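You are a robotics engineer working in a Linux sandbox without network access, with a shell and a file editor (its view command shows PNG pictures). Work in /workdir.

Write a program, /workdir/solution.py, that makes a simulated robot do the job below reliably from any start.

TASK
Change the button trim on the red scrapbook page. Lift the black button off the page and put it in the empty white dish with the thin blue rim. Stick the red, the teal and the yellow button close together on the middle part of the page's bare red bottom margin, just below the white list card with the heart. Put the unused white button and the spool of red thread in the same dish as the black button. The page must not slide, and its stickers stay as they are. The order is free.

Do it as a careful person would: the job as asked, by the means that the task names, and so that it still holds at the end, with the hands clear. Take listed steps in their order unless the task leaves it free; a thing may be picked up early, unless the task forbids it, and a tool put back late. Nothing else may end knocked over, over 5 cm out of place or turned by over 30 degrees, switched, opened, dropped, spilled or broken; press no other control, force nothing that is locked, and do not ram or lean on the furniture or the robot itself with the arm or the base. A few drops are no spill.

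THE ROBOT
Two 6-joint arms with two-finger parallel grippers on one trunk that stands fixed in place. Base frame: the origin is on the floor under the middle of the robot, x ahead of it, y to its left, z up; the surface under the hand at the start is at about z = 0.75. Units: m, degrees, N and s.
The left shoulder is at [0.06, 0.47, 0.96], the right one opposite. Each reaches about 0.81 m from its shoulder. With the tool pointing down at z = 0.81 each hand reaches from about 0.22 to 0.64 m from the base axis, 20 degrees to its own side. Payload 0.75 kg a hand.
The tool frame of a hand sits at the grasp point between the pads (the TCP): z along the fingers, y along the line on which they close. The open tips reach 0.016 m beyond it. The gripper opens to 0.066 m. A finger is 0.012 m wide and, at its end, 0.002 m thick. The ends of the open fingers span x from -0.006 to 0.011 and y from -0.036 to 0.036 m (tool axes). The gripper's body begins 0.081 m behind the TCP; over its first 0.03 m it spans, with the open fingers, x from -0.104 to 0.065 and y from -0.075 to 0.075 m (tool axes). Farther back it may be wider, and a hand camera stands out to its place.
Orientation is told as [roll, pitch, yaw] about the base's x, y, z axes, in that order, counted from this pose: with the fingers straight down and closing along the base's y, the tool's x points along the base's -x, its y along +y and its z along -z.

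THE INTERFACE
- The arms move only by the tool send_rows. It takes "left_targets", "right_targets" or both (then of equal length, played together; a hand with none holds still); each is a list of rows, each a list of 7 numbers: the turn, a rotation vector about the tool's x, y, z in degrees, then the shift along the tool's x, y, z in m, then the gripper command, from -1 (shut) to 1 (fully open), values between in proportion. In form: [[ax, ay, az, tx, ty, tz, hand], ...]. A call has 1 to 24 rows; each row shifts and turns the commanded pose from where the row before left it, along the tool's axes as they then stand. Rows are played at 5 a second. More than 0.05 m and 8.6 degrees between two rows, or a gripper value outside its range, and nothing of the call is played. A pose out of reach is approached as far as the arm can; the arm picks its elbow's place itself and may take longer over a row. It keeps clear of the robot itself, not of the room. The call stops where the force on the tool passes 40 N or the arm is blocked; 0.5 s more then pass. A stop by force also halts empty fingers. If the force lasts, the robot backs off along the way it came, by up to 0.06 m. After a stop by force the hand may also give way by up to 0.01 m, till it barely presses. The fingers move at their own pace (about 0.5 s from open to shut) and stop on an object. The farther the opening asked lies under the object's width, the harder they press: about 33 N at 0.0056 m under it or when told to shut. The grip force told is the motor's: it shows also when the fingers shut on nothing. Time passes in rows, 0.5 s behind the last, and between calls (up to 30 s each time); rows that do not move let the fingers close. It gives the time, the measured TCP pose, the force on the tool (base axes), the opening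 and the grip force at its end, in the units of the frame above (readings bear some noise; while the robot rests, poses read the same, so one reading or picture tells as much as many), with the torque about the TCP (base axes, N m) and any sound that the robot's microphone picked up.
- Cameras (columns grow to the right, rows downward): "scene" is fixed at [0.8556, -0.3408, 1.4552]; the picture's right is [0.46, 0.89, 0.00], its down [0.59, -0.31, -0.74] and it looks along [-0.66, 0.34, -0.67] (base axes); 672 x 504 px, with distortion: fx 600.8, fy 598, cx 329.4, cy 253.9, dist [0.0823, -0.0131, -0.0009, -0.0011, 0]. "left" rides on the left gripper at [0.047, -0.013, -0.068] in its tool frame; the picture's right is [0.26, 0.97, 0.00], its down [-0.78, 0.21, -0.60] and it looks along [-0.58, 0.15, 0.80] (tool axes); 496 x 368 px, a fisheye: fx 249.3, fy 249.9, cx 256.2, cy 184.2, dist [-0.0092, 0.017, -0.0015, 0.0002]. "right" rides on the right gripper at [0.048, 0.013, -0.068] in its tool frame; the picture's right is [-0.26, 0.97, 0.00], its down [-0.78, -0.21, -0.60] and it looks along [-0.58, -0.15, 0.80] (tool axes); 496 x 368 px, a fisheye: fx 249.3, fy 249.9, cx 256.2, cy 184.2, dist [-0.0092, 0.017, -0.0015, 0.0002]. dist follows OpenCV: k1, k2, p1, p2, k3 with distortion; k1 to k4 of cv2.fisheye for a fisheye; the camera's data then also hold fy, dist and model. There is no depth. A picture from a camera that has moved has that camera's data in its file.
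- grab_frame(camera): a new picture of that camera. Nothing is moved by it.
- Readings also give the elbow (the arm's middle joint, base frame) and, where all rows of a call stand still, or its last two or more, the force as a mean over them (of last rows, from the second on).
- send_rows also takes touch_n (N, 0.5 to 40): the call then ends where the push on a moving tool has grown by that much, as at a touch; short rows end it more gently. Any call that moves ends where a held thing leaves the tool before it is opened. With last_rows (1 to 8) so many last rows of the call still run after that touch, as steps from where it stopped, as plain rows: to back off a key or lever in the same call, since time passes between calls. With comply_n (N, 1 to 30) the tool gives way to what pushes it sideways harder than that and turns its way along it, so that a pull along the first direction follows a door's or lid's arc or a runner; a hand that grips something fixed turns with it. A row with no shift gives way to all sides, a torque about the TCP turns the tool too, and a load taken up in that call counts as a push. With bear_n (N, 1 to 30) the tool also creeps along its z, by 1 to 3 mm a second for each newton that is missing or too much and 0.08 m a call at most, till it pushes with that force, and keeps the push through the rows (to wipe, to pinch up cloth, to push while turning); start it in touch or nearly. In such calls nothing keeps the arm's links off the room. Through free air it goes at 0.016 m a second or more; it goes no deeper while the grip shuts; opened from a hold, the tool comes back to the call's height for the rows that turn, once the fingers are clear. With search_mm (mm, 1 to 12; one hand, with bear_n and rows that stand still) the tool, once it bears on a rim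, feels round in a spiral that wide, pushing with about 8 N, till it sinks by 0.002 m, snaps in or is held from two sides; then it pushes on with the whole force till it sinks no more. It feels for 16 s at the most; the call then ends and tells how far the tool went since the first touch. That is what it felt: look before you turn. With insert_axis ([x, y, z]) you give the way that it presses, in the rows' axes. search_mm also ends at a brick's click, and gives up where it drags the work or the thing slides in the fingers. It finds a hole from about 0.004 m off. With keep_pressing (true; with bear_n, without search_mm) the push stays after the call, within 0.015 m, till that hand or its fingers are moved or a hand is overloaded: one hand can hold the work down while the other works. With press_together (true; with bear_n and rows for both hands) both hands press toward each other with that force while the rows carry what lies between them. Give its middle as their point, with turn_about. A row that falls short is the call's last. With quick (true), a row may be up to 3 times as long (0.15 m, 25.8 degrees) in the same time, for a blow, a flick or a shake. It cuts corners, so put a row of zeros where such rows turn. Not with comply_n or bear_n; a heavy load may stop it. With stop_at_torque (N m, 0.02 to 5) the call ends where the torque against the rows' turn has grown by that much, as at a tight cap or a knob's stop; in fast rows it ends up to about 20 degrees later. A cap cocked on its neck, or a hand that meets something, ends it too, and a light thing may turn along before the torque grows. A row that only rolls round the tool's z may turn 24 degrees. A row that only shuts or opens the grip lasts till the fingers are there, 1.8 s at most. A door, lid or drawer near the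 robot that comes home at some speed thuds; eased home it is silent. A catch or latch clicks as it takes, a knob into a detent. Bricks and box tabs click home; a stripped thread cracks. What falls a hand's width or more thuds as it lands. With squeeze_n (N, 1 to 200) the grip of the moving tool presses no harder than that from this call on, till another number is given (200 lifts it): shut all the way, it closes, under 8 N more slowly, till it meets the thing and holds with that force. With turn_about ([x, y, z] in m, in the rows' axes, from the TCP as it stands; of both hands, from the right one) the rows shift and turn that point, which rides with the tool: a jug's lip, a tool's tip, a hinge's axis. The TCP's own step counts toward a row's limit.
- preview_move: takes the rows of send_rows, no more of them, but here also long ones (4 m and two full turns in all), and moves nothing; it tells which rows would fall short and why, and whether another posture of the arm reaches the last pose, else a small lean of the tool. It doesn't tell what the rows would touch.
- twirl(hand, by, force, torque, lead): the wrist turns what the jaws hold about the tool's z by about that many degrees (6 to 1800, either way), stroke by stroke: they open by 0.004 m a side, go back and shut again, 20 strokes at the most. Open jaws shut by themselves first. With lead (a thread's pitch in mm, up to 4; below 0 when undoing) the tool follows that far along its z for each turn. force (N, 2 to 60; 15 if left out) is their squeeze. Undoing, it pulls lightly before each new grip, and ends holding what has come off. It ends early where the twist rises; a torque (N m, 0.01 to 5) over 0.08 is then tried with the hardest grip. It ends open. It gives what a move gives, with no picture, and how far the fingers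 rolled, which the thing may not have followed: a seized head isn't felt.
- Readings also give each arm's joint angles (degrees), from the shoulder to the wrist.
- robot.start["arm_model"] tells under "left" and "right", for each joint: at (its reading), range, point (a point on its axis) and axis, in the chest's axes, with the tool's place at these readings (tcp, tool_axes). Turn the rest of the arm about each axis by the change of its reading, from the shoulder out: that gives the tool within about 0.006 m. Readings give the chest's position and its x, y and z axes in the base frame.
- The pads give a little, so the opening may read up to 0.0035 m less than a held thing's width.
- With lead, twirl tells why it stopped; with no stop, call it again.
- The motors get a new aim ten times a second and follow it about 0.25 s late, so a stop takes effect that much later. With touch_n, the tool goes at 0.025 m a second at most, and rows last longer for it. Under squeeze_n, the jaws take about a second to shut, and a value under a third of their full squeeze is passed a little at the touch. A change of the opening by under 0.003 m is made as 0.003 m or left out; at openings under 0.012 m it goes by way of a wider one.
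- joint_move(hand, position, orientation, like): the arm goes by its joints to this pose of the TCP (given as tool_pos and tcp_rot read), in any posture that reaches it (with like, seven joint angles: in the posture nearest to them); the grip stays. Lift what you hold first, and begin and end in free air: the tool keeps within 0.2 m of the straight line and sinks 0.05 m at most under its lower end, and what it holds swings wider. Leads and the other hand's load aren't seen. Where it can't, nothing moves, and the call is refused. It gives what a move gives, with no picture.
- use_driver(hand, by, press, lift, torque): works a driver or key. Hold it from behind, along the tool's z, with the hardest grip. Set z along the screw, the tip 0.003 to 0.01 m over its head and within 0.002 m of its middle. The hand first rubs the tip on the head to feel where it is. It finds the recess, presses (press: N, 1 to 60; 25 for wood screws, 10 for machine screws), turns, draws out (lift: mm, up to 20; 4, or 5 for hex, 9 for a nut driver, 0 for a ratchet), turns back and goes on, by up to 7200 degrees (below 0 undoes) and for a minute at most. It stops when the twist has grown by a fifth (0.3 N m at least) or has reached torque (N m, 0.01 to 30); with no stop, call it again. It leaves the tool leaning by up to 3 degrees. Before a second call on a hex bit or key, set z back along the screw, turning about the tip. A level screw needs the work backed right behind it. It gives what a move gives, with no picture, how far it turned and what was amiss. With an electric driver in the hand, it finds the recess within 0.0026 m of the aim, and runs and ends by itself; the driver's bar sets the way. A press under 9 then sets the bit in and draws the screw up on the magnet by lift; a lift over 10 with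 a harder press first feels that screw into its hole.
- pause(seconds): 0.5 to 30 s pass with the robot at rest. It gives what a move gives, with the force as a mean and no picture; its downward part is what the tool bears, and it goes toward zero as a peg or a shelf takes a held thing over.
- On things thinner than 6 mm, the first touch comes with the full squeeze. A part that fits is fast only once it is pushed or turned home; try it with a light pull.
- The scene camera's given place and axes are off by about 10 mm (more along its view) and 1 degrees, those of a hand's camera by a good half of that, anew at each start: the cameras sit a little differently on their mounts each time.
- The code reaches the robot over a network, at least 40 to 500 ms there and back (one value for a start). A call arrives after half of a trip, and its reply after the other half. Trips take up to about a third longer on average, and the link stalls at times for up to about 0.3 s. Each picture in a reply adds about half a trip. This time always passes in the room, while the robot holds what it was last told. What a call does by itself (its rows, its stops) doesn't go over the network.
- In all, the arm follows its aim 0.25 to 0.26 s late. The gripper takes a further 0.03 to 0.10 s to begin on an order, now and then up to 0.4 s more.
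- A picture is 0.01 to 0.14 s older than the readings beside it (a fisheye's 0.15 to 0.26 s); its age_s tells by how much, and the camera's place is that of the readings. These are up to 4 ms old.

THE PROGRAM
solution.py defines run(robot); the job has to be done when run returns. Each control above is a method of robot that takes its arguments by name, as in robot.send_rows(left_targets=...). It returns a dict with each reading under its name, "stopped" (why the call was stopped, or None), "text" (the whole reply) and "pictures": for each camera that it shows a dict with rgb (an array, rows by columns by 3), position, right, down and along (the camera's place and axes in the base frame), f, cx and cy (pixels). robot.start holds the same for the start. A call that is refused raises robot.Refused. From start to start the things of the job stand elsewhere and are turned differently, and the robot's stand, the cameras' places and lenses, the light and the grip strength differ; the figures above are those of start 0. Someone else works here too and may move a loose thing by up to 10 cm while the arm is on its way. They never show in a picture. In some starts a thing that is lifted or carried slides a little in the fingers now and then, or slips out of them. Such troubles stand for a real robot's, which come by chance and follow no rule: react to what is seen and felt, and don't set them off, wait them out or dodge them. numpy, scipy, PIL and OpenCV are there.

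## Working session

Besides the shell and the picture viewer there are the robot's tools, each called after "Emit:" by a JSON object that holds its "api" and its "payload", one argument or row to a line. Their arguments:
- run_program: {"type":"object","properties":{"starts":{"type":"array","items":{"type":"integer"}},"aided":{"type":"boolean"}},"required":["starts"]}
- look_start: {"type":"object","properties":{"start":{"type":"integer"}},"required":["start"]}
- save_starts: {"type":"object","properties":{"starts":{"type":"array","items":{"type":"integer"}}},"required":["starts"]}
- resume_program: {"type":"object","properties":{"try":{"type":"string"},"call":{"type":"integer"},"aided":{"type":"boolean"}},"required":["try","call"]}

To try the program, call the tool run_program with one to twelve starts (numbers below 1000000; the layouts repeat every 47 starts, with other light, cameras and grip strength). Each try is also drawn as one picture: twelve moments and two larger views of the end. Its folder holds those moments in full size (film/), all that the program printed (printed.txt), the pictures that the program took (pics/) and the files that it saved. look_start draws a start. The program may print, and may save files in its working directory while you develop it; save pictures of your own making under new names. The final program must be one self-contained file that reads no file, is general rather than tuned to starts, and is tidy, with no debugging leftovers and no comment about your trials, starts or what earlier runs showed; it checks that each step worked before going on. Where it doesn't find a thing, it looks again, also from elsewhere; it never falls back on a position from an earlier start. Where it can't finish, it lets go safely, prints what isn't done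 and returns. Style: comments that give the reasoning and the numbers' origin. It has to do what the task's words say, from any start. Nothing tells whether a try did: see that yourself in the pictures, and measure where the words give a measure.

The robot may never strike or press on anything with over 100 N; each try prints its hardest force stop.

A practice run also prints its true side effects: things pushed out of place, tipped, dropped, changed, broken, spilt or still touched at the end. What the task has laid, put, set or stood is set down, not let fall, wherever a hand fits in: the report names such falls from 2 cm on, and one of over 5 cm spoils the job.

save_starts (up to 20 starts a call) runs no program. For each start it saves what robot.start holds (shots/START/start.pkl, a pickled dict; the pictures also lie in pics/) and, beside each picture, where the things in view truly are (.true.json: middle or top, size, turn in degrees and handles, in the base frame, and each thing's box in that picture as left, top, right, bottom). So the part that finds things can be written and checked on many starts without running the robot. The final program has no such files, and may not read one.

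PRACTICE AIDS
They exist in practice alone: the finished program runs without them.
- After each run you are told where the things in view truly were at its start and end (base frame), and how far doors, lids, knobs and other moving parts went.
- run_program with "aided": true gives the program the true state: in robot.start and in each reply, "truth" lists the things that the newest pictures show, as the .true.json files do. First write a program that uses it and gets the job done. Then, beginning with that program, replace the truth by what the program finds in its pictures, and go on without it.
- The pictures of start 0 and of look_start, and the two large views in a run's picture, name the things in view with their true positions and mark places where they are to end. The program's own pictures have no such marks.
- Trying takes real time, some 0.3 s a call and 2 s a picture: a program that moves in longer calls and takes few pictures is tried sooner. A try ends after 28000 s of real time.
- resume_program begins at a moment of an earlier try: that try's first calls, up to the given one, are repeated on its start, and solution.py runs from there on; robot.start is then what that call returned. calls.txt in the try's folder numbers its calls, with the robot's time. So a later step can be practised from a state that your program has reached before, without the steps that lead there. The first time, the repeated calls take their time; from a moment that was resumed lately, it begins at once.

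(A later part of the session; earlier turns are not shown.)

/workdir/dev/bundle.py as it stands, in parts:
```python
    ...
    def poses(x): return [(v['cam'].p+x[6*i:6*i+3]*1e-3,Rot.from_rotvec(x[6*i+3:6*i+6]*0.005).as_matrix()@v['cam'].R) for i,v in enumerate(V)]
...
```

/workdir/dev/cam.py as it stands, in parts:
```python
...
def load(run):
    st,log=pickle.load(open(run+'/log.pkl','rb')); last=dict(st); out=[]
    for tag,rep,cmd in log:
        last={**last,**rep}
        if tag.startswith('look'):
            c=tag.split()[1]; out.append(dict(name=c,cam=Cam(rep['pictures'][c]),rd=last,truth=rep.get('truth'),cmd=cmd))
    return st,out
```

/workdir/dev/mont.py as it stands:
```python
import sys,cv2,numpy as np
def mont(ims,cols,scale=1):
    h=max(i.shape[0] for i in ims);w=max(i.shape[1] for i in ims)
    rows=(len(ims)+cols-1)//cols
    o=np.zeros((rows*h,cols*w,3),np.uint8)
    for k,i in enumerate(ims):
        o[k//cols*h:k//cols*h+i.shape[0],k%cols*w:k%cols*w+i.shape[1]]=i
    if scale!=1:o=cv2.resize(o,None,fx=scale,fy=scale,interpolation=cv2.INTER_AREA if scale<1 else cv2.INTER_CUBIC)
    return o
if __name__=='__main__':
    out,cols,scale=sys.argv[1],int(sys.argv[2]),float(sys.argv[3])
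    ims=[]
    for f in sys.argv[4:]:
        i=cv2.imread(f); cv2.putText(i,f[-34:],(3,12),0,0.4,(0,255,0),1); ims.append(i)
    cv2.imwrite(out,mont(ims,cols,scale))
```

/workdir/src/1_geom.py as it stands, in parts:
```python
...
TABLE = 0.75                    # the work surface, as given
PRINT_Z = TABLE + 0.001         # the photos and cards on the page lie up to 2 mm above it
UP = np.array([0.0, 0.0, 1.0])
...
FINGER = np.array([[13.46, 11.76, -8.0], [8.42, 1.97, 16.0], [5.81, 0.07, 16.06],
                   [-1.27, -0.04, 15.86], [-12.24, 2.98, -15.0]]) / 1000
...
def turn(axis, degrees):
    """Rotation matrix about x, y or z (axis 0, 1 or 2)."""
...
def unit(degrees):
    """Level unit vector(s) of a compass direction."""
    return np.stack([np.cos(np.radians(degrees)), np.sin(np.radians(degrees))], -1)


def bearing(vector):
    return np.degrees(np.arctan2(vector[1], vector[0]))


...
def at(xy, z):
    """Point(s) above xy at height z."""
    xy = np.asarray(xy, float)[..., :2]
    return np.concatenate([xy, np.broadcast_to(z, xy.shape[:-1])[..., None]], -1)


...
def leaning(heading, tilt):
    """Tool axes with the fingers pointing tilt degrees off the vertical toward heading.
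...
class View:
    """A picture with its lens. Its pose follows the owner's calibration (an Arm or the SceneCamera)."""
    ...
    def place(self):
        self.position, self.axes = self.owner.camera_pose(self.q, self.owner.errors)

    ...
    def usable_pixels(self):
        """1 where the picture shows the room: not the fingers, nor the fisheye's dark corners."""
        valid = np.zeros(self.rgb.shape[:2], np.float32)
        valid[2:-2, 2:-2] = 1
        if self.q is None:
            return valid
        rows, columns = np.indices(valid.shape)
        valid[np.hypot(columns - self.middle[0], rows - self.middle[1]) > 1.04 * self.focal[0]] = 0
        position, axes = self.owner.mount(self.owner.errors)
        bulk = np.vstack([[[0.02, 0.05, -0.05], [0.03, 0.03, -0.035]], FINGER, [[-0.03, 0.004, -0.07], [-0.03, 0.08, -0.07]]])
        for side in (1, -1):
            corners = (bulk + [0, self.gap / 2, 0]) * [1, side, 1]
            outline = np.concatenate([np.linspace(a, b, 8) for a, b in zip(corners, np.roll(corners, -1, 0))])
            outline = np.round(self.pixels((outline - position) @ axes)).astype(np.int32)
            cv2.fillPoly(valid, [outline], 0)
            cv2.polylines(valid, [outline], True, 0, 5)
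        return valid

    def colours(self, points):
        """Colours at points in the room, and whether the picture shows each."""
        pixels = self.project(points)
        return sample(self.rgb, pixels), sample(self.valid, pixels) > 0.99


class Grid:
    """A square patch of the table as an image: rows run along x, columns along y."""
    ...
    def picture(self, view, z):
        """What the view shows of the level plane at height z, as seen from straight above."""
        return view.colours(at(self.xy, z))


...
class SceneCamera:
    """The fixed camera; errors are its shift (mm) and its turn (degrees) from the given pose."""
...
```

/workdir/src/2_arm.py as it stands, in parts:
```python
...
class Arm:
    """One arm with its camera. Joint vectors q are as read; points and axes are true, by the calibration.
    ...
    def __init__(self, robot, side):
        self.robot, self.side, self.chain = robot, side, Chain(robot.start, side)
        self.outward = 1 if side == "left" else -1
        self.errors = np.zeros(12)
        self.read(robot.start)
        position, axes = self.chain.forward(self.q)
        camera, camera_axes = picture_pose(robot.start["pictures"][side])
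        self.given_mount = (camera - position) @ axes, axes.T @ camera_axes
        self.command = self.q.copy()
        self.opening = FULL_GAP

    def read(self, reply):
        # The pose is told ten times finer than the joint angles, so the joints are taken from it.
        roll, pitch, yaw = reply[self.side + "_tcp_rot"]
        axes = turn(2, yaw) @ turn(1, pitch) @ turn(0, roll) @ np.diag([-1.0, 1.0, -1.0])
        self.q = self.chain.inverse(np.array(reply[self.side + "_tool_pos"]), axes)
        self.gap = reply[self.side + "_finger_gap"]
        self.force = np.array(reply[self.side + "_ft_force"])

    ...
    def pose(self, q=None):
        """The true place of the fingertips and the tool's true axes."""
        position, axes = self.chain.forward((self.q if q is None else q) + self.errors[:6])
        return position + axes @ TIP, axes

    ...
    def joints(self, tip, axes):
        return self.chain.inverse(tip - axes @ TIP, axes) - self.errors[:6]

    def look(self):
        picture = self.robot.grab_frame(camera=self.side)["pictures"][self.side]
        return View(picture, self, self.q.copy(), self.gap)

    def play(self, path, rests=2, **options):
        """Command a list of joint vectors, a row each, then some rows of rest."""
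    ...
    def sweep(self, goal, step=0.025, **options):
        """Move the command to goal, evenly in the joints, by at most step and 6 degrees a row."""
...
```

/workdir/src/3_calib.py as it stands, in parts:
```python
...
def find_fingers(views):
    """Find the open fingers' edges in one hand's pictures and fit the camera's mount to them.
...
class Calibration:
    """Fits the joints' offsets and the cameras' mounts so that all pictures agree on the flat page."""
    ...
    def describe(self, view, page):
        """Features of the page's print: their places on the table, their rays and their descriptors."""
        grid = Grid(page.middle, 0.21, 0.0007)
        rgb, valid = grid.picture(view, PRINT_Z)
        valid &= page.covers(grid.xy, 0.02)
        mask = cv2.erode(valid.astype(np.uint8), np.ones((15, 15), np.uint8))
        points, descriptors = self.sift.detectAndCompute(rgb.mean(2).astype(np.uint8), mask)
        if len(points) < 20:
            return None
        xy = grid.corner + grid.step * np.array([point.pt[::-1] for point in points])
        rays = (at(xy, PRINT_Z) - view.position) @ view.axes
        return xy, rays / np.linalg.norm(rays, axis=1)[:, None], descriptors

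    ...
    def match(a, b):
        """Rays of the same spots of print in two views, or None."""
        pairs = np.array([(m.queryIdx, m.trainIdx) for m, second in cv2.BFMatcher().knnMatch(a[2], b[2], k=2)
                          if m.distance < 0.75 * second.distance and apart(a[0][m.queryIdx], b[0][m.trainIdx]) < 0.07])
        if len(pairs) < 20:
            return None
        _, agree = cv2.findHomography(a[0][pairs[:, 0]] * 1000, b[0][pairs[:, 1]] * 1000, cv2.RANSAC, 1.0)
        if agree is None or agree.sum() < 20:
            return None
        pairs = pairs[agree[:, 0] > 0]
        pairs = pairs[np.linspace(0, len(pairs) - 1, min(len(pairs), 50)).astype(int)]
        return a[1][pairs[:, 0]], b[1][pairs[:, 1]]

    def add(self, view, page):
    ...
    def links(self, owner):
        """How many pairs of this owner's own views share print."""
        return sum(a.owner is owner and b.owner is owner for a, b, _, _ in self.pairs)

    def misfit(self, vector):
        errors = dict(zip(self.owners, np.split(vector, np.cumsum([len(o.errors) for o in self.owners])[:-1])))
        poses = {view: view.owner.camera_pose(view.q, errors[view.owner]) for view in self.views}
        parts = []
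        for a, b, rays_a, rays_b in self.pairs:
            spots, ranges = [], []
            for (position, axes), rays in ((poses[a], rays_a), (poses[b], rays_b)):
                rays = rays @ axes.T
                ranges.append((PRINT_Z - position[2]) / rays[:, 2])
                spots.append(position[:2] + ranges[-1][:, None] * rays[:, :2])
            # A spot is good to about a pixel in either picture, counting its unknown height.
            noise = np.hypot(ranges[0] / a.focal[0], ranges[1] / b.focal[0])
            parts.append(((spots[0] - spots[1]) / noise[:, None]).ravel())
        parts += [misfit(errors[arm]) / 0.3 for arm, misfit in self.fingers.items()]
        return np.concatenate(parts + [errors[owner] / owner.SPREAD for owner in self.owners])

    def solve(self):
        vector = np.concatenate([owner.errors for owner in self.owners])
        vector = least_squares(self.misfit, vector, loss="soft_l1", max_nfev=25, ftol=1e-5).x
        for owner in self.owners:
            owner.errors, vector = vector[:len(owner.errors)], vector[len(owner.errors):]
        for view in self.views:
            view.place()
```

View /workdir/dev/a.png

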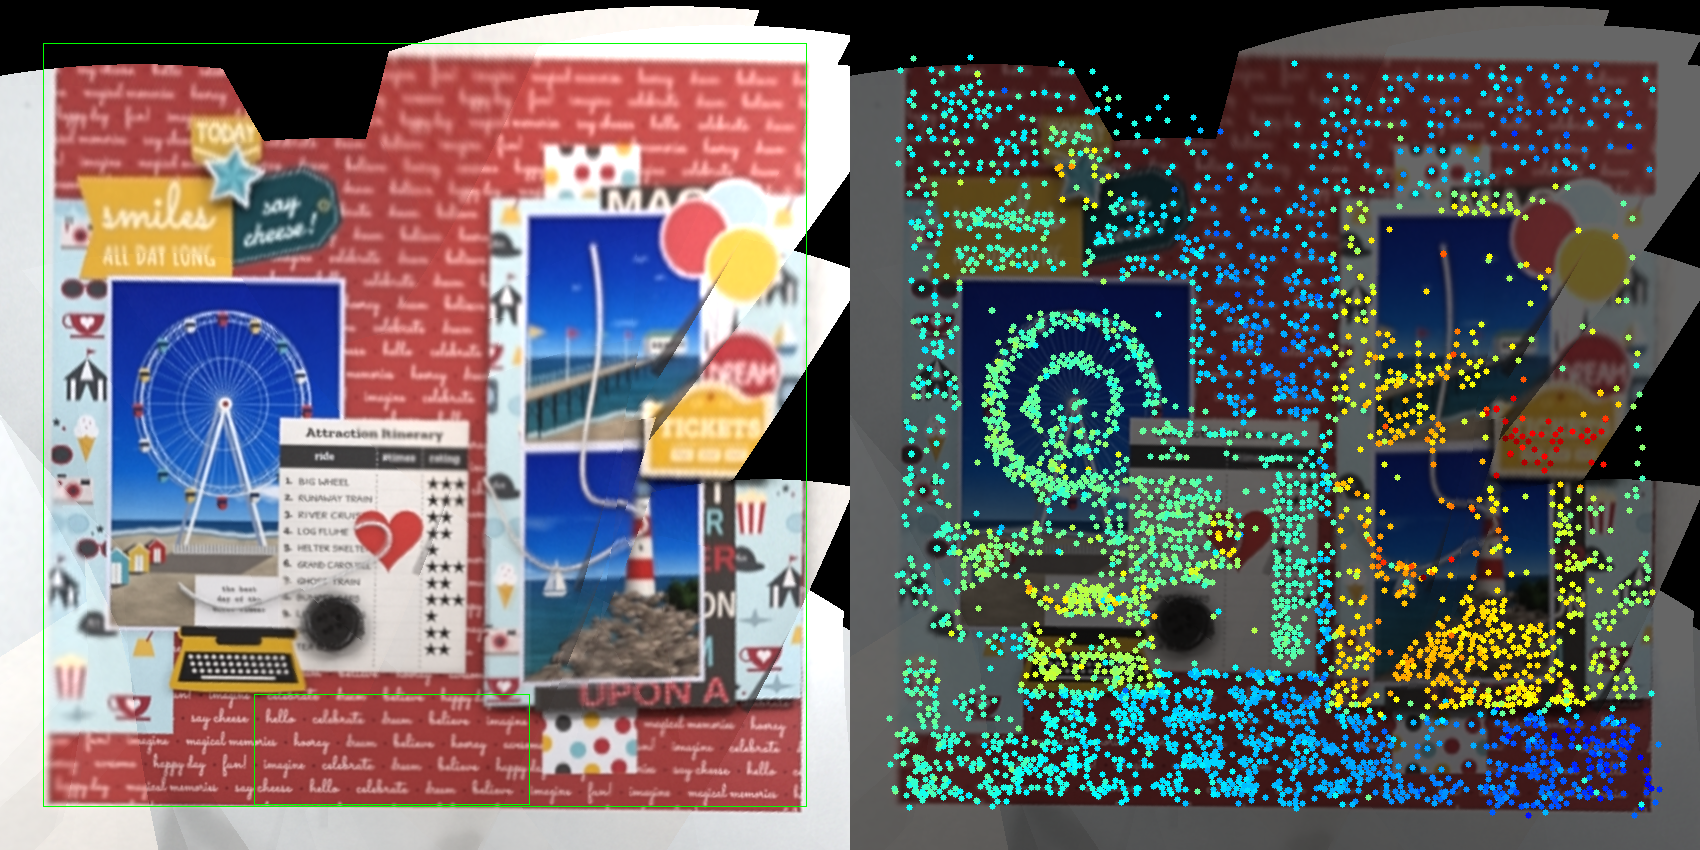

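```bash
cd /workdir; python3 - <<'E'
import re
s=open('src/1_geom.py').read()
s=s.replace("PRINT_Z = TABLE + 0.001         # the photos and cards on the page lie up to 2 mm above it","PAPER = TABLE + 0.0003          # the page's red paper; its photos and cards lie up to 5 mm higher")
s=s.replace("[[0.02, 0.05, -0.05], [0.03, 0.03, -0.035]], FINGER","[[0.02, 0.08, -0.07], [0.022, 0.028, -0.042]], FINGER")
open('src/1_geom.py','w').write(s)
s=open('src/3_calib.py').read()
s=s.replace("PRINT_Z","PAPER")
s=s.replace('''        return xy, rays / np.linalg.norm(rays, axis=1)[:, None], descriptors''','''        red = cv2.blur((rgb[..., 0] > 1.4 * rgb[..., 1:].max(2)).astype(np.float32), (15, 15))
        on_paper = red[tuple(np.round((xy - grid.corner) / grid.step).astype(int).T)] > 0.6
        return xy, rays / np.linalg.norm(rays, axis=1)[:, None], descriptors, on_paper''')
s=s.replace("their places on the table, their rays and their descriptors.","place, ray, descriptor, and whether each is on the red paper.")
s=s.replace('''        pairs = pairs[agree[:, 0] > 0]
        pairs = pairs[np.linspace(0, len(pairs) - 1, min(len(pairs), 50)).astype(int)]
        return a[1][pairs[:, 0]], b[1][pairs[:, 1]]''','''        pairs = pairs[agree[:, 0] > 0]
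        on_paper = a[3][pairs[:, 0]]
        pairs = np.vstack([part[::len(part) // 30 + 1] for part in (pairs[on_paper], pairs[~on_paper])])
        return a[1][pairs[:, 0]], b[1][pairs[:, 1]], a[3][pairs[:, 0]]''')
s=s.replace("cv2.RANSAC, 1.0)","cv2.RANSAC, 1.5)")
s=s.replace('''        for a, b, rays_a, rays_b in self.pairs:
            spots, ranges = [], []
            for (position, axes), rays in ((poses[a], rays_a), (poses[b], rays_b)):
                rays = rays @ axes.T
                ranges.append((PAPER - position[2]) / rays[:, 2])
                spots.append(position[:2] + ranges[-1][:, None] * rays[:, :2])
            # A spot is good to about a pixel in either picture, counting its unknown height.
            noise = np.hypot(ranges[0] / a.focal[0], ranges[1] / b.focal[0])
            parts.append(((spots[0] - spots[1]) / noise[:, None]).ravel())
''','''        for a, b, rays_a, rays_b, on_paper in self.pairs:
            spots, slopes, pixel = [], [], []
            for view, rays in ((a, rays_a), (b, rays_b)):
                position, rays = poses[view][0], rays @ poses[view][1].T
                slopes.append(rays[:, :2] / rays[:, 2:])
                spots.append(position[:2] + (PAPER - position[2]) * slopes[-1])
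                pixel.append((PAPER - position[2]) / rays[:, 2] / view.focal[0])
            gap, parallax, noise = spots[0] - spots[1], slopes[0] - slopes[1], 0.5 * np.hypot(*pixel)
            # Print off the red paper lies at an unknown height: leave out what a height would explain.
            height = ~on_paper * (gap * parallax).sum(1) / ((parallax ** 2).sum(1) + (noise / 0.005) ** 2)
            parts.append(((gap - height[:, None] * parallax) / noise[:, None]).ravel())
''')
s=s.replace("for a, b, _, _ in self.pairs","for a, b, *_ in self.pairs")
open('src/3_calib.py','w').write(s)
E
python3 /tmp/t.py >/dev/null 2>&1
cat > dev/dbg.py <<'E'


# ---- development wrapper
import pickle as _pk, sys as _sys
np.set_printoptions(precision=2,suppress=True,linewidth=220)
class _Rec:
    def __init__(s,r): s._r=r; s.start=r.start; s.Refused=r.Refused; s.log=[]
    def __getattr__(s,n):
        def f(**k):
            rep=getattr(s._r,n)(**k); s.log.append((n,k,rep)); return rep
        return f
_run=run
def run(robot):
    rec=_Rec(robot); out=_sys.stdout; _sys.stdout=open('out.txt','w')
    try: _run(rec)
    finally:
        _sys.stdout.close(); _sys.stdout=out; _pk.dump((robot.start,rec.log),open('log.pkl','wb'))
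E
cat > dev/exp1.py <<'E'
class Pg:
    def __init__(s,mg,yaw): s.yaw=yaw; s.middle=np.array(mg[:2])+turn(2,yaw)[:2,:2]@[0.013,0.130]
    def covers(s,xy,m): return (abs((xy-s.middle)@turn(2,s.yaw)[:2,:2])<0.1525+m).all(-1)
def ring(view,xy,r,z,half=0.02):
    for st,h in((0.001,half),(0.0002,0.001)):
        g=Grid(xy,h,st); d=unit(np.arange(0,360,10)); P=g.xy[:,:,None]
        a,va=view.colours(at(P+(r-0.0012)*d,z)); b,vb=view.colours(at(P+(r+0.0012)*d,z))
        sc=(np.sqrt(np.linalg.norm(a-b,axis=-1))*(va&vb)).sum(-1)/np.maximum((va&vb).sum(-1),24)
        xy=g.xy[np.unravel_index(sc.argmax(),sc.shape)]
    return xy
def setup(robot):
    T=robot.start['truth']; mg=[t for t in T if 'margin' in t['name']][0]; page=Pg(mg['top'],mg['yaw'])
    arms={h:Arm(robot,h) for h in('left','right')}; sc=SceneCamera(robot.start['pictures']['scene']); cal=Calibration([*arms.values(),sc])
    def park(a): a.sweep(a.joints(np.array([0.3,0.42*a.outward,1.0]),leaning(-70*a.outward,10)))
    for a in arms.values(): park(a)
    cal.add(View(robot.grab_frame(camera='scene')['pictures']['scene'],sc),page)
    for h in ('right','left'):
        a=arms[h]; vs=[]; m=np.array(mg['top'][:2]); b=bearing(m-a.chain.shoulder[:2]); o=a.outward
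        for back,side,z,off,tilt in[(0.2,-0.05,1.0,30,20),(0.1,0.1,0.93,50,25),(0.06,0.08,0.83,20,30),(0.06,-0.03,0.83,45,30),(0.1,-0.08,0.92,20,30)]:
            p=at(m-back*unit(b)+side*o*unit(b+90),z); print(a.sweep(a.joints(p,leaning(b-o*off,tilt)),rests=3),a.q); vs.append(a.look())
        cal.fingers[a]=find_fingers(vs)
        for v in vs: v.place(); v.valid=v.usable_pixels(); cal.add(v,page)
        if h=='right': park(a)
    cal.solve(); print([o.errors for o in cal.owners],len(cal.pairs))
    return arms,page,[t['centre'] for t in T if 'button' in t['name']],park
def rep(a,tag,goal=None):
    c=a.pose(a.command)[0]
    print('%-8s'%tag,'tip',np.round((a.tip-(0 if goal is None else goal))*1e3,1),'cmd-tip',np.round((c-a.tip)*1e3,1),'lag',a.command-a.q,'F',a.force,'gap',a.gap)
def run(robot):
    arms,page,B,park=setup(robot); a=arms['left']
    # fine positioning in free air
    R=leaning(-75,30); g=np.array([0.45,0.08,0.79]); a.sweep(a.joints(g+[0,0,0.04],R)); a.sweep(a.joints(g,R),step=0.01); rep(a,'first',g)
    for d in ([0,0,0],[4,0,0],[-4,0,0],[0,4,0],[0,-4,0]):
        g=g+np.array(d)*1e-3; print(d)
        for i in range(4): a.sweep(a.command+a.joints(g,R)-a.q); rep(a,'fix',g)
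    robot.pause(seconds=3); a.play([],rests=1); rep(a,'wait',g)
    print('descent')
    for i in range(26):
        g=g-[0,0,0.002]; q0=a.joints(g+[0,0,0.002],R); a.sweep(a.command+a.joints(g,R)-q0,rests=1); rep(a,'down',np.array([0.45,0.08,0.75]))
    a.look(); robot.grab_frame(camera='scene')
    for i in range(8):
        g=g+[0,0,0.005]; q0=a.joints(g-[0,0,0.005],R); a.sweep(a.command+a.joints(g,R)-q0,rests=1); rep(a,'up',np.array([0.45,0.08,0.75]))
    a.sweep(a.joints(np.array([0.45,0.08,0.85]),R))
    # black button
    R=leaning(-65,30); xy=np.array(B[0][:2]); a.opening=0.036
    a.sweep(a.joints(at(xy,0.82),R)); a.sweep(a.joints(at(xy,0.78),R),step=0.01,rests=3); xy=ring(a.look(),xy,0.0115,0.756); print('black',xy*1e3)
    for z in(0.77,0.77,0.765,0.765): a.sweep(a.command+a.joints(at(xy,z),R)-a.q); rep(a,'fix',at(xy,z))
    xy=ring(a.look(),xy,0.0115,0.756,0.004); print('black',xy*1e3)
    for z in(0.762,0.759,0.756,0.754,0.752,0.752): a.sweep(a.command+a.joints(at(xy,z),R)-a.q); rep(a,'fix',at(xy,0.752))
    a.look(); a.opening=0; a.play([],rests=1,squeeze_n=15); a.play([],rests=3); rep(a,'shut',at(xy,0.752)); a.look()
    g=at(xy,0.752)
    for i in range(14):
        g=g+[0,0,0.004]; q0=a.joints(g-[0,0,0.004],R); print(a.sweep(a.command+a.joints(g,R)-q0,rests=1)); rep(a,'up',at(xy,0.752))
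        if i in(5,7,9,13): a.look(); robot.grab_frame(camera='scene')
E
cat src/1_geom.py src/2_arm.py src/3_calib.py dev/exp1.py dev/dbg.py > solution.py
```

```text
(no output)
```

Emit:
{"api": "run_program", "payload": {
  "starts": [0],
  "aided": true
}}

```text
start 0: the program ran to its end; ended at 149 s after 125 calls; force stops 0; side effects: button black is still touched; twine short is still touched; picture: runs/006_start0/film.png
truly, at the start (base frame, m): self-adhesive button middle [0.571, 0.025, 0.754], turned -70.0 degrees; bead dish middle [0.249, -0.06, 0.762], turned 92.0 degrees; self-adhesive button middle [0.227, 0.207, 0.753], turned -95.0 degrees; page bottom margin top [0.518, 0.004, 0.75], turned -95.0 degrees; self-adhesive button middle [0.415, 0.185, 0.753], turned 90.0 degrees; self-adhesive button middle [0.361, -0.026, 0.753], turned -58.0 degrees; self-adhesive button middle [0.349, -0.204, 0.753], turned -113.0 degrees; thread spool middle [0.342, -0.28, 0.771], turned 44.0 degrees; film strip paper middle [0.543, 0.29, 0.75], its own corners [[0.516, 0.298, 0.75], [0.527, 0.266, 0.75], [0.57, 0.281, 0.75], [0.56, 0.313, 0.75]], 100% lying open; black paper offcut middle [0.516, 0.336, 0.75], its own corners [[0.475, 0.342, 0.75], [0.508, 0.301, 0.75], [0.554, 0.325, 0.75], [0.526, 0.377, 0.75]], 100% lying open; paper camera middle [0.543, 0.312, 0.752], its own corners [[0.525, 0.334, 0.752], [0.514, 0.308, 0.752], [0.561, 0.289, 0.752], [0.572, 0.315, 0.753]], 100% lying open; paper pennant middle [0.546, 0.317, 0.752], its own corners [[0.533, 0.317, 0.752], [0.533, 0.315, 0.752], [0.564, 0.305, 0.753], [0.554, 0.331, 0.752]], 100% lying open; paper word strip middle [0.51, 0.364, 0.751], its own corners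 [[0.508, 0.378, 0.751], [0.507, 0.35, 0.751], [0.512, 0.349, 0.751], [0.513, 0.378, 0.751]], 100% lying open; paper label middle [0.519, 0.358, 0.752], its own corners [[0.519, 0.372, 0.752], [0.514, 0.345, 0.752], [0.519, 0.343, 0.752], [0.524, 0.371, 0.752]], 100% lying open; short piece of twine middle [0.591, 0.037, 0.753]; paper film frame middle [0.582, 0.306, 0.753], its own corners [[0.567, 0.311, 0.752], [0.571, 0.294, 0.752], [0.596, 0.301, 0.753], [0.592, 0.319, 0.753]], 100% lying open
truly, at the end (base frame, m): self-adhesive button middle [0.563, 0.03, 0.773], turned -71.0 degrees; bead dish middle [0.249, -0.06, 0.762], turned 92.0 degrees; self-adhesive button middle [0.227, 0.207, 0.753], turned -95.0 degrees; page bottom margin top [0.514, 0.009, 0.75], turned -95.0 degrees; self-adhesive button middle [0.415, 0.185, 0.753], turned 90.0 degrees; self-adhesive button middle [0.361, -0.026, 0.753], turned -58.0 degrees; self-adhesive button middle [0.349, -0.204, 0.753], turned -113.0 degrees; thread spool middle [0.342, -0.28, 0.771], turned 44.0 degrees; short piece of twine middle [0.58, 0.039, 0.762]; heart sticker middle [0.599, 0.004, 0.752], turned -90.0 degrees; scrapbook page middle [0.643, -0.015, 0.752], turned -95.0 degrees; long piece of twine middle [0.625, -0.076, 0.755]; ticket booth sticker middle [0.63, -0.126, 0.756], turned -90.0 degrees; star sticker middle [0.749, 0.056, 0.753], turned -90.0 degrees; brown tape roll middle [0.637, 0.236, 0.753], turned -90.0 degrees; film strip paper middle [0.543, 0.29, 0.75], its own corners [[0.516, 0.298, 0.75], [0.527, 0.266, 0.75], [0.57, 0.281, 0.75], [0.56, 0.313, 0.75]], 100% lying open
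```

```bash
cd /workdir; tail -n +11 runs/006_start0/out.txt | grep -v ^None | sed 's/  */ /g; s/\[ /[/g; s/ \]/]/g'; L=($(ls runs/006_start0/pics/*left.png)); S=($(ls runs/006_start0/pics/*scene.png)); python3 dev/mont.py dev/b.png 4 1 ${L[@]:6:9} 
```

```text
[array([-1.1 , -0.28, -0.32, 4.13, -0.63, -2.57, 1.2 , 1.6 , 4.1 , -0.27, 0.07, 0.57]), array([0.81, -0.67, -1.24, -1.31, -0.74, 1.24, -5.44, -7.89, 2.17, 0.06, -0.86, 0.38]), array([10.41, 11.12, 1.88, -0.3 , 0.43, -0.56])] 50
first tip [1.6 -4.7 7.] cmd-tip [-1.6 4.7 -7.] lag [0.15 -0.27 0.9 -0.02 -0.69 0.31] F [0.8 -0.8 5.2] gap 0.0661
[0, 0, 0]
fix tip [-0.1 -1.3 1.6] cmd-tip [-1.7 6.1 -8.6] lag [0.27 -0.4 0.97 -0.06 -0.67 0.3] F [2.2 -2.7 5.] gap 0.0661
fix tip [-0.3 0.9 -0.6] cmd-tip [-1.4 5.2 -7.9] lag [0.22 -0.44 0.76 0.01 -0.57 0.03] F [4.2 -3.1 5.7] gap 0.0661
fix tip [-0.5 1.2 -1.] cmd-tip [-0.9 3.9 -6.9] lag [0.18 -0.46 0.53 -0.05 -0.47 -0.14] F [-1.4 -0.3 4.9] gap 0.0661
fix tip [-0.2 1.1 -0.8] cmd-tip [-0.7 2.8 -6.1] lag [0.05 -0.46 0.3 0.38 -0.4 -0.48] F [-3.7 1.8 5.] gap 0.0661
[4, 0, 0]
fix tip [-2.3 2.2 -2.6] cmd-tip [1.6 0.6 -3.5] lag [-0.01 -0.5 -0.29 0.65 -0.29 -0.62] F [-16.8 10.1 3.5] gap 0.0661
fix tip [1.3 0.3 0.7] cmd-tip [0.2 0.3 -4.2] lag [-0.07 -0.41 0.17 -0.14 -0.73 0.29] F [-15.5 10.5 3.9] gap 0.0661
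fix tip [3.1 -2.2 2.4] cmd-tip [-2.8 2.5 -6.6] lag [-0.13 -0.38 0.49 0.54 -0.34 -0.44] F [4.7 -3.1 4.7] gap 0.0661
fix tip [1.8 -1.1 0.9] cmd-tip [-4.6 3.6 -7.5] lag [-0.16 -0.27 0.84 0.59 -0.32 -0.38] F [0.4 -0.8 3.3] gap 0.0661
[-4, 0, 0]
fix tip [-2.3 2.7 -6.9] cmd-tip [-2.3 1. -0.5] lag [-0.18 0.31 0.67 0.19 -0.43 -0.05] F [5.5 -2.9 0.5] gap 0.0661
fix tip [-1.9 1.8 -6.7] cmd-tip [-0.4 -0.8 6.2] lag [-0.2 0.96 0.6 0.1 -0.47 0.02] F [6.3 -2.5 -0.9] gap 0.0661
fix tip [-2.9 1. -6.4] cmd-tip [2.4 -1.7 12.6] lag [-0.08 1.56 0.49 -0.03 -0.52 0.16] F [8.9 -5.6 -5.8] gap 0.0661
fix tip [-2.8 1.3 -6.2] cmd-tip [5.2 -2.9 18.8] lag [0.01 2.1 0.34 -0.16 -0.59 0.1] F [3. -2.6 -10.] gap 0.0661
[0, 4, 0]
fix tip [1.1 -2.6 3.] cmd-tip [3.9 -0.2 15.8] lag [0.1 1.97 0.58 0.26 -0.49 -0.11] F [15.9 -12.5 -7.] gap 0.0661
fix tip [1.1 -0.8 1.6] cmd-tip [2.9 0.6 14.1] lag [0.16 1.8 0.47 0.45 -0.02 -0.34] F [15.2 -12.2 -8.4] gap 0.0661
fix tip [0.2 0.6 1.4] cmd-tip [2.8 0. 12.7] lag [0.07 1.57 0.3 0.62 -0.02 -0.58] F [9.8 -8.5 -6.9] gap 0.0661
fix tip [-0.5 0.9 1.2] cmd-tip [3.4 -0.9 11.5] lag [-0.03 1.36 0.23 0.56 -0.38 -0.52] F [-0.3 -0.9 -6.5] gap 0.0661
[0, -4, 0]
fix tip [0.6 2.3 3.8] cmd-tip [2.8 -3.3 7.9] lag [-0.32 0.74 -0.13 0.64 -0.64 -0.7] F [-8.9 6.6 -2.5] gap 0.0661
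fix tip [0.8 -0.6 5.3] cmd-tip [2. -2.8 2.6] lag [-0.23 0.12 -0.13 -0.02 -0.74 0.01] F [-8.9 10.2 1.4] gap 0.0661
fix tip [1.5 -2.3 6.5] cmd-tip [0.6 -0.5 -3.9] lag [-0.09 -0.49 -0.01 -0.19 -0.64 0.2] F [-11.7 8.7 6.1] gap 0.0661
fix tip [0.9 -1.6 2.8] cmd-tip [-0.4 1.2 -6.8] lag [0.02 -0.69 0.17 -0.36 -0.59 0.28] F [-6.2 3.6 5.8] gap 0.0661
wait tip [1.1 -1.6 2.3] cmd-tip [-0.5 1.2 -6.3] lag [0.01 -0.61 0.21 -0.31 -0.57 0.21] F [-5.3 3.7 4.3] gap 0.0661
descent
down tip [0.7 -1.7 40.7] cmd-tip [-0.2 1.3 -6.7] lag [0.02 -0.67 0.19 -0.3 -0.64 0.3] F [-7.9 6.1 5.1] gap 0.0661
down tip [0.3 -2.1 38.3] cmd-tip [0.2 1.7 -6.2] lag [-0. -0.55 0.32 -0.09 -0.89 0.35] F [-5.5 5.1 5.4] gap 0.0661
down tip [0.6 -2.1 37.] cmd-tip [-0.1 1.7 -7.] lag [-0. -0.67 0.21 -0.02 -0.73 0.36] F [-4.6 3.2 5.9] gap 0.0661
down tip [1.2 -2.4 35.7] cmd-tip [-0.7 2.1 -7.7] lag [-0.03 -0.68 0.33 0.02 -0.77 0.26] F [-0.1 0.2 6.] gap 0.0661
down tip [0.6 -2.2 32.4] cmd-tip [-0.1 1.9 -6.4] lag [-0.03 -0.55 0.29 0.1 -0.79 0.14] F [-0.9 0.9 6.] gap 0.0661
down tip [0.7 -2.4 30.6] cmd-tip [-0.2 2.1 -6.6] lag [-0.03 -0.59 0.23 0.28 -0.7 -0.13] F [-1.8 1.3 5.7] gap 0.0661
down tip [0.7 -2.7 29.3] cmd-tip [-0.2 2.4 -7.3] lag [0. -0.65 0.29 0.17 -0.79 0.02] F [-1.8 0.6 4.8] gap 0.0661
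down tip [0.8 -2.3 26.6] cmd-tip [-0.3 2.1 -6.6] lag [-0.05 -0.58 0.25 0.33 -0.74 -0.04] F [-2.1 1.5 6.6] gap 0.0661
down tip [0.2 -2. 23.2] cmd-tip [0.3 1.8 -5.2] lag [-0.04 -0.43 0.28 0.18 -0.82 0.07] F [-6. 4.9 5.2] gap 0.0661
down tip [-0.2 -1.7 20.6] cmd-tip [0.7 1.5 -4.6] lag [-0.03 -0.41 0.22 0.14 -0.85 0.16] F [-8. 5.9 6.3] gap 0.0661
down tip [1.8 -2. 20.1] cmd-tip [-1.4 1.8 -6.1] lag [-0.05 -0.5 0.31 0. -0.52 0.23] F [0.5 0.8 4.2] gap 0.0661
down tip [1.9 -2.1 18.8] cmd-tip [-1.5 2. -6.8] lag [-0.03 -0.58 0.32 -0.12 -0.53 0.46] F [-2.6 3.3 6.1] gap 0.0661
down tip [1.5 -1.9 16.5] cmd-tip [-1.1 1.8 -6.5] lag [-0.04 -0.58 0.23 0.04 -0.54 0.36] F [-3.2 2.6 6.6] gap 0.0661
down tip [1.5 -2.1 14.4] cmd-tip [-1.1 2. -6.4] lag [-0.03 -0.56 0.25 0.06 -0.54 0.34] F [-1.9 2.6 5.5] gap 0.0661
down tip [1.4 -1.9 12.6] cmd-tip [-1. 1.8 -6.6] lag [-0.05 -0.61 0.21 0.08 -0.56 0.3] F [-2.9 2.2 5.5] gap 0.0661
down tip [1.9 -2.8 12.3] cmd-tip [-1.5 2.8 -8.4] lag [-0.02 -0.78 0.16 0.43 -0.41 -0.04] F [3.2 -1.6 4.9] gap 0.0661
down tip [1.1 -1.8 8.6] cmd-tip [-0.7 1.8 -6.6] lag [-0.05 -0.64 0.14 0.16 -0.56 0.21] F [-3.3 2.8 5.3] gap 0.0661
down tip [1. -1.8 6.3] cmd-tip [-0.6 1.8 -6.3] lag [-0.06 -0.6 0.15 0.26 -0.6 0.01] F [-2.8 1.9 5.6] gap 0.0661
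down tip [0.9 -2. 4.5] cmd-tip [-0.5 2. -6.6] lag [-0.01 -0.66 0.08 0.21 -0.49 0.09] F [-2.1 0.9 5.9] gap 0.0661
down tip [0.2 -1.2 1.1] cmd-tip [0.1 1.2 -5.2] lag [-0.08 -0.51 0.13 0.13 -0.77 0.15] F [-6.8 5.3 6.3] gap 0.0661
down tip [0.9 -1.8 0.9] cmd-tip [-0.6 1.9 -7.] lag [-0.1 -0.69 0.07 0.51 -0.64 -0.27] F [-2.1 2.5 7.8] gap 0.0661
down tip [1. -1.9 0.8] cmd-tip [-0.7 2. -8.9] lag [-0.06 -0.95 0.02 0.18 -0.68 0.13] F [-4. 3.7 10.3] gap 0.0661
down tip [1.3 -2.4 0.9] cmd-tip [-0.9 2.5 -11.] lag [-0.1 -1.16 0.03 0.34 -0.88 -0.25] F [-6.6 6.2 12.9] gap 0.0661
down tip [1.3 -2.5 0.9] cmd-tip [-1. 2.7 -13.] lag [-0.14 -1.42 -0.1 0.6 -0.95 -0.48] F [-10.5 9.5 15.3] gap 0.0661
down tip [1.5 -2.8 0.9] cmd-tip [-1.2 3. -15.] lag [-0.16 -1.66 -0.13 0.53 -1.09 -0.37] F [-12.2 11.4 18.6] gap 0.0661
down tip [1.8 -2.9 0.8] cmd-tip [-1.4 3.1 -17.] lag [-0.23 -1.86 -0.09 0.49 -1.37 -0.32] F [-15.6 15. 21.1] gap 0.0661
up tip [1.7 -2.7 0.8] cmd-tip [-1.4 2.8 -11.9] lag [-0.1 -1.21 0.14 0.13 -0.98 0.33] F [-10.3 10.8 15.1] gap 0.0661
up tip [1.6 -2.6 0.8] cmd-tip [-1.2 2.6 -6.9] lag [-0.02 -0.6 0.23 0.31 -0.5 0.26] F [-4.7 4.2 7.2] gap 0.0661
up tip [1.3 -2.3 0.9] cmd-tip [-0.9 2.3 -2.] lag [0.04 -0.01 0.29 0.51 -0.06 0.23] F [0.4 -2. 0.5] gap 0.0661
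up tip [0.8 -1.9 1.1] cmd-tip [-0.4 1.8 2.8] lag [0.13 0.58 0.46 0.19 0.14 0.4] F [4.9 -5.9 -3.3] gap 0.0661
up tip [-0.8 -0.1 0.9] cmd-tip [1.2 0. 8.] lag [0.1 1.07 0.4 0.01 0.09 -0.13] F [8.4 -8.2 -5.4] gap 0.0661
up tip [-1.8 0.8 1.3] cmd-tip [2.3 -1. 12.7] lag [0.12 1.56 0.41 -0.08 0.17 0.19] F [10.1 -8.7 -8.3] gap 0.0661
up tip [-2.8 2. 2.6] cmd-tip [3.3 -2.2 16.4] lag [0.11 1.92 0.38 -0.26 0.16 0.59] F [13.4 -11.2 -11.6] gap 0.0661
up tip [-3.3 2.4 7.] cmd-tip [3.8 -2.7 17.] lag [0.07 1.94 0.33 -0.27 0.01 0.57] F [11.7 -8.7 -10.4] gap 0.0661
black [576. 29.6]
fix tip [-0.3 -0.9 1.8] cmd-tip [-0.9 3.5 -8.] lag [0.14 -0.3 0.8 0.05 -0.57 0.37] F [6.1 -4.3 5.5] gap 0.036
fix tip [-0.3 0.4 -1.6] cmd-tip [-0.6 3.1 -6.4] lag [0.11 -0.29 0.48 0.25 -0.29 0.01] F [-1.2 -1.3 4.7] gap 0.036
fix tip [-1.6 2.2 -3.9] cmd-tip [1.1 0.9 -2.6] lag [0.02 -0.26 -0.05 0.35 -0.31 -0.24] F [-16.2 10.8 6.2] gap 0.036
fix tip [1.4 2. -1.2] cmd-tip [-0.3 -1.1 -1.3] lag [-0.07 -0.08 0.18 -0.22 -0.45 0.4] F [-28.2 19.4 4.] gap 0.036
black [575.6 29.]
fix tip [1.3 -0.1 12.6] cmd-tip [-1.6 -0.9 -3.9] lag [-0.13 -0.25 0.27 -0.19 -0.44 0.24] F [1.3 0.2 5.] gap 0.036
fix tip [-0.1 0. 7.4] cmd-tip [-1.5 -1. -4.3] lag [-0.15 -0.26 0.34 -0.17 -0.6 0.43] F [-11. 7.8 4.7] gap 0.036
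fix tip [-1.4 0.8 2.] cmd-tip [-0.1 -1.7 -2.4] lag [-0.16 -0.06 0.52 -0.19 -1.13 0.71] F [-25.3 17.5 6.8] gap 0.036
fix tip [0.9 -0.6 3.2] cmd-tip [-1. -1.1 -3.5] lag [-0.16 -0.11 0.56 -0.14 -0.91 0.76] F [-11.7 9.2 4.3] gap 0.036
fix tip [1. -0.3 1.3] cmd-tip [-2.1 -0.8 -4.8] lag [-0.18 -0.21 0.52 -0.11 -0.67 0.38] F [-8. 6.4 5.1] gap 0.036
fix tip [0.6 -1. 0.5] cmd-tip [-2.7 0.2 -5.3] lag [-0.15 -0.14 0.66 -0.01 -0.47 0.16] F [-8.7 6.9 4.3] gap 0.036
shut tip [0.6 -2.2 0.4] cmd-tip [-2.7 1.4 -5.3] lag [-0.04 -0.05 0.78 -0.09 -0.31 0.47] F [-8.2 5.5 6.3] gap 0.022
up tip [0.5 -2. 0.5] cmd-tip [-2.6 1.2 -1.4] lag [-0.02 0.36 0.88 -0.15 -0.04 0.55] F [-1.8 0.1 1.2] gap 0.022
up tip [-0.4 -1.2 0.6] cmd-tip [-1.6 0.3 2.6] lag [-0.04 0.81 1.16 -0.19 -0.34 0.63] F [-12.5 9.3 2.8] gap 0.022
up tip [-0.9 -0.8 0.6] cmd-tip [-1.1 -0. 6.6] lag [-0.01 1.16 1.14 -0.27 -0.12 0.8] F [-2.5 2.7 0.] gap 0.022
up tip [-1. -0.8 0.4] cmd-tip [-0.9 -0.1 10.8] lag [-0.09 1.65 1.27 0.21 0.08 0.07] F [23.3 -16.8 -3.6] gap 0.022
up tip [-2.1 -0.5 0.4] cmd-tip [0.1 -0.4 14.7] lag [-0.11 1.89 1.01 0.48 0.34 -0.24] F [27.6 -19.9 -5.] gap 0.022
up tip [-4.1 0.7 0.6] cmd-tip [2.1 -1.6 18.6] lag [-0.11 2. 0.6 0.58 0.33 -0.42] F [27.4 -20.4 -7.] gap 0.022
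up tip [-5.2 1.6 0.6] cmd-tip [3.3 -2.6 22.5] lag [-0.1 2.28 0.52 0.48 0.28 -0.32] F [23.9 -16.4 -7.7] gap 0.022
up tip [-6.5 3. 0.9] cmd-tip [4.6 -4. 26.2] lag [-0.12 2.48 0.37 0.36 0.11 -0.12] F [13.7 -10.8 -8.8] gap 0.022
up tip [-8.2 4. 1.7] cmd-tip [6.4 -5. 29.4] lag [-0.13 2.63 0.18 0.45 -0.11 -0.33] F [14.3 -11.4 -8.2] gap 0.022
up tip [-8.6 4.6 3.9] cmd-tip [6.7 -5.6 31.2] lag [-0.14 2.81 0.28 0.31 -0.31 -0.05] F [3.6 -1.5 -9.3] gap 0.022
up tip [-7.2 3.4 10.9] cmd-tip [5.4 -4.4 28.2] lag [-0.1 2.54 0.2 0.29 0.01 -0.04] F [20.8 -14.4 -9.6] gap 0.022
up tip [-8.4 4.4 11.9] cmd-tip [6.6 -5.5 31.2] lag [-0.13 2.73 0.12 0.28 -0.21 0.01] F [3.8 -1.8 -8.6] gap 0.022
up tip [-8.5 4.6 14.8] cmd-tip [6.7 -5.7 32.3] lag [-0.11 2.86 0.24 0.15 -0.36 0.23] F [-3.5 2.9 -8.7] gap 0.022
up tip [-7.6 4.1 18.6] cmd-tip [5.9 -5.3 32.5] lag [-0.13 3.05 0.56 0.17 -0.39 0.25] F [-2.9 3.3 -8.8] gap 0.022
```

View /workdir/dev/b.png

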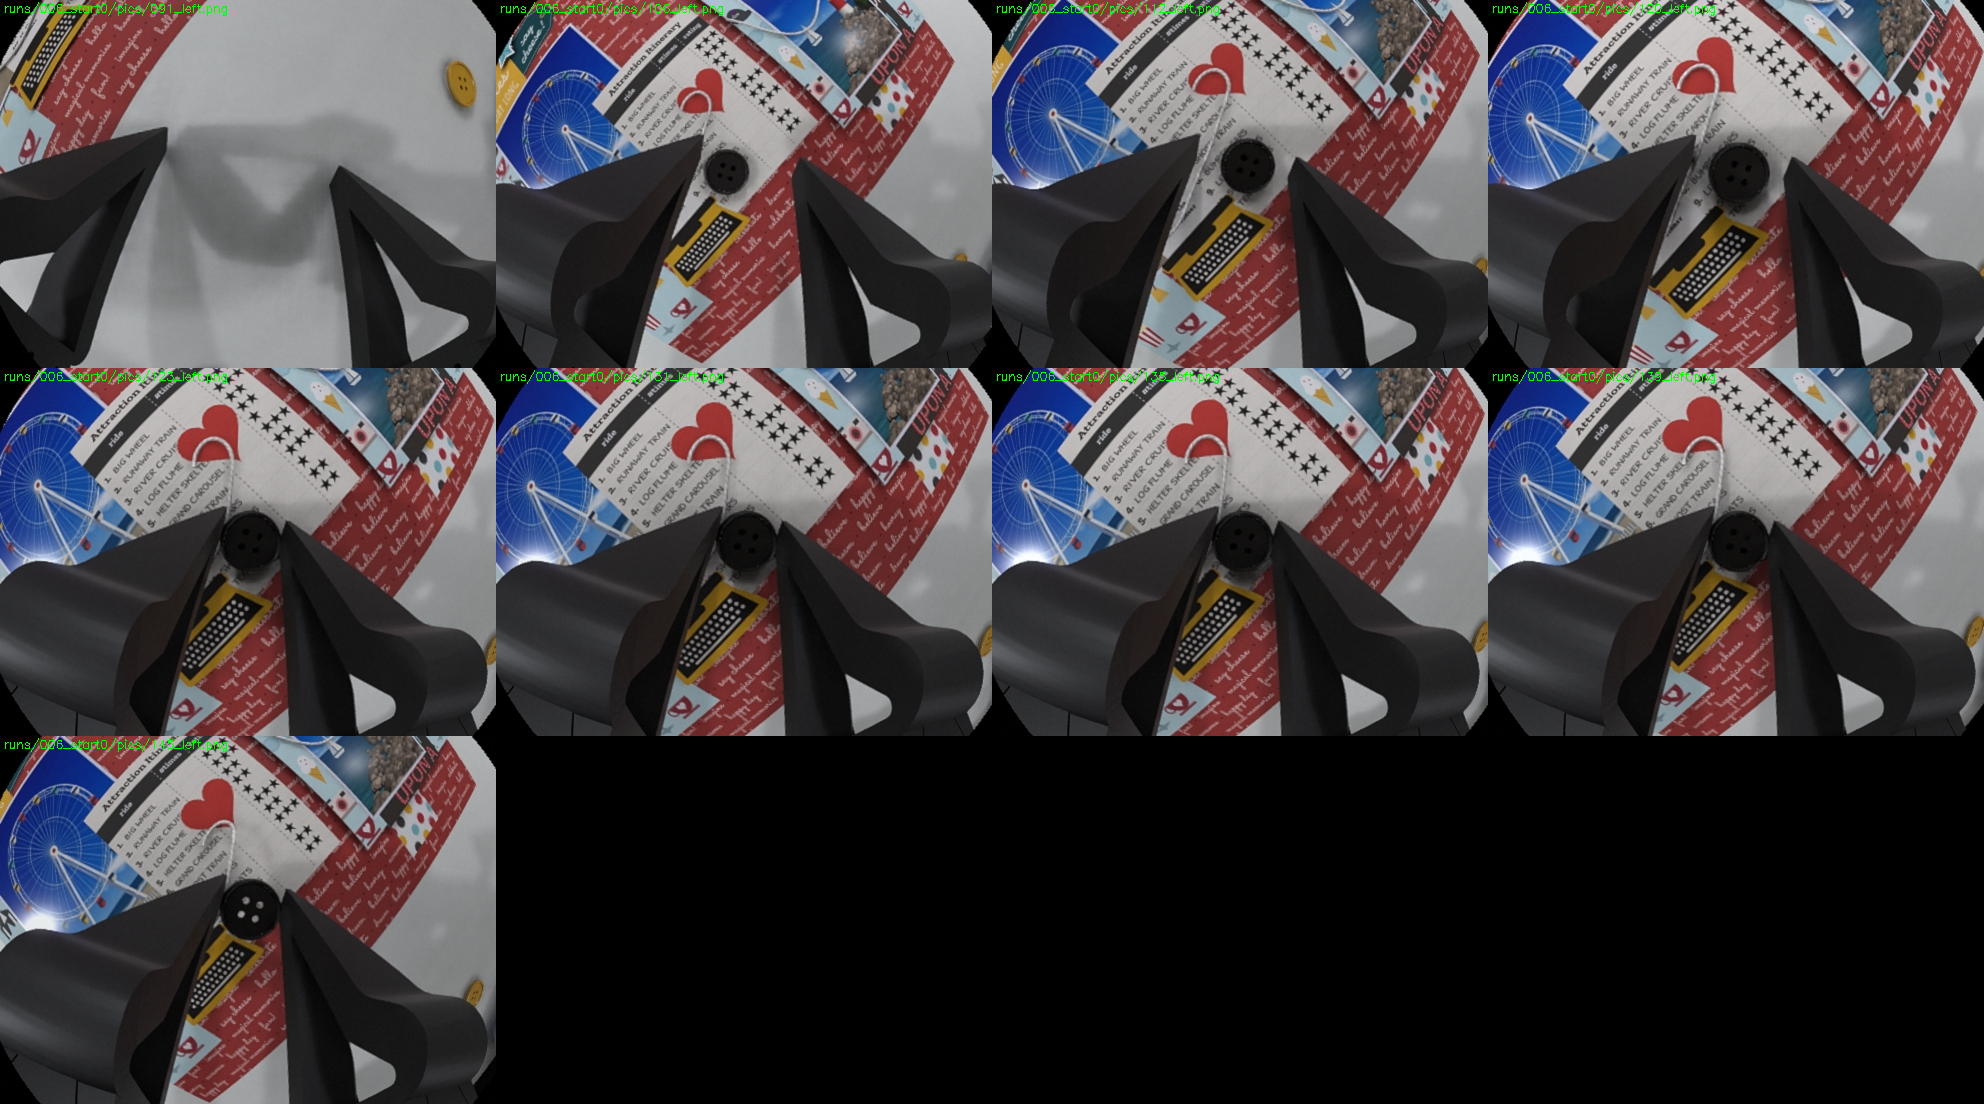

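```bash
cd /workdir; cat > dev/replay.py <<'E'
import sys,pickle,re; sys.path.insert(0,'dev')
import glob
exec(''.join(open(f).read()+'\n' for f in sorted(glob.glob('src/*.py'))))
np.set_printoptions(precision=2,suppress=True,linewidth=200)
def views(run,errs=None):
    st,log=pickle.load(open(run+'/log.pkl','rb'))
    class R: start=st
    own={h:Arm(R,h) for h in('left','right')}; own['scene']=SceneCamera(st['pictures']['scene']); out=[]
    if errs is not None:
        for o,e in zip(own.values(),errs): o.errors=np.array(e)
    for i,(n,k,rep) in enumerate(log):
        if 'left_tool_pos' in rep: own['left'].read(rep); own['right'].read(rep)
        if n=='grab_frame':
            c=k['camera']; a=own[c]; v=View(rep['pictures'][c],a,*(() if c=='scene' else (a.q.copy(),a.gap))); v.name=c; v.call=i+1; out.append(v)
    return st,own,out
E
cat > /tmp/t.py <<'E'
exec(open('dev/replay.py').read())
array=np.array
st,own,V=views('runs/006_start0',eval(open('runs/006_start0/out.txt').read().split('\n')[10].rsplit(' ',1)[0]))
L=[v for v in V if v.name=='left']; B=np.array([0.5756,0.029])
ims=[]
for v in [L[3],L[6],L[7]]:
    res=0.00015;n=600; jj,ii=np.meshgrid(np.arange(n),np.arange(n)); P=B+((jj-n/2)*res)[...,None]*unit(-94.5)+((n/2-ii)*res)[...,None]*unit(-4.5)
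    im=np.clip(v.colours(at(P,0.753))[0]*1.4,0,255).astype(np.uint8)[...,::-1].copy()
    for k in range(-40,41,10):
        c=int(n/2+k*1e-3/res)
        for m in range(-40,41,10): cv2.circle(im,(c,int(n/2+m*1e-3/res)),2,(0,255,0),-1)
    ims.append(im)
cv2.imwrite('dev/a.png',np.hstack(ims))
sift=cv2.SIFT_create(); g=Grid(B,0.12,0.0004)
def feat(v):
    im,ok=g.picture(v,0.751); k,d=sift.detectAndCompute(im.mean(2).astype(np.uint8),cv2.erode(ok.astype(np.uint8),np.ones((21,21)))); return np.array([p.pt[::-1] for p in k])*0.4-120,d
a=feat(L[7])
for v in L[8:]:
    b=feat(v); M=np.array([(m.queryIdx,m.trainIdx) for m,n in cv2.BFMatcher().knnMatch(a[1],b[1],k=2) if m.distance<0.7*n.distance])
    A,inl=cv2.estimateAffinePartial2D(a[0][M[:,0]],b[0][M[:,1]],ransacReprojThreshold=1.0); print(v.call,'shift',A[:,2],'rise mm',round((np.hypot(A[0,0],A[1,0])-1)*(v.position[2]-0.751)*1e3,2),'tip',own['left'].pose(v.q)[0]*1e3)
E
python3 /tmp/t.py
```

```text
100 shift [ 0.04 -0.07] rise mm -0.09 tip [576.23  28.01 752.5 ]
103 shift [2.65 0.54] rise mm -0.07 tip [576.25  26.86 752.44]
110 shift [-1.58  3.08] rise mm 0.01 tip [571.57  29.68 752.57]
114 shift [-3.3   4.73] rise mm 0.16 tip [569.15  32.   752.96]
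118 shift [-3.45  4.56] rise mm 0.04 tip [567.04  33.59 755.93]
124 shift [-3.31  4.53] rise mm 0.31 tip [568.    33.13 770.61]
```

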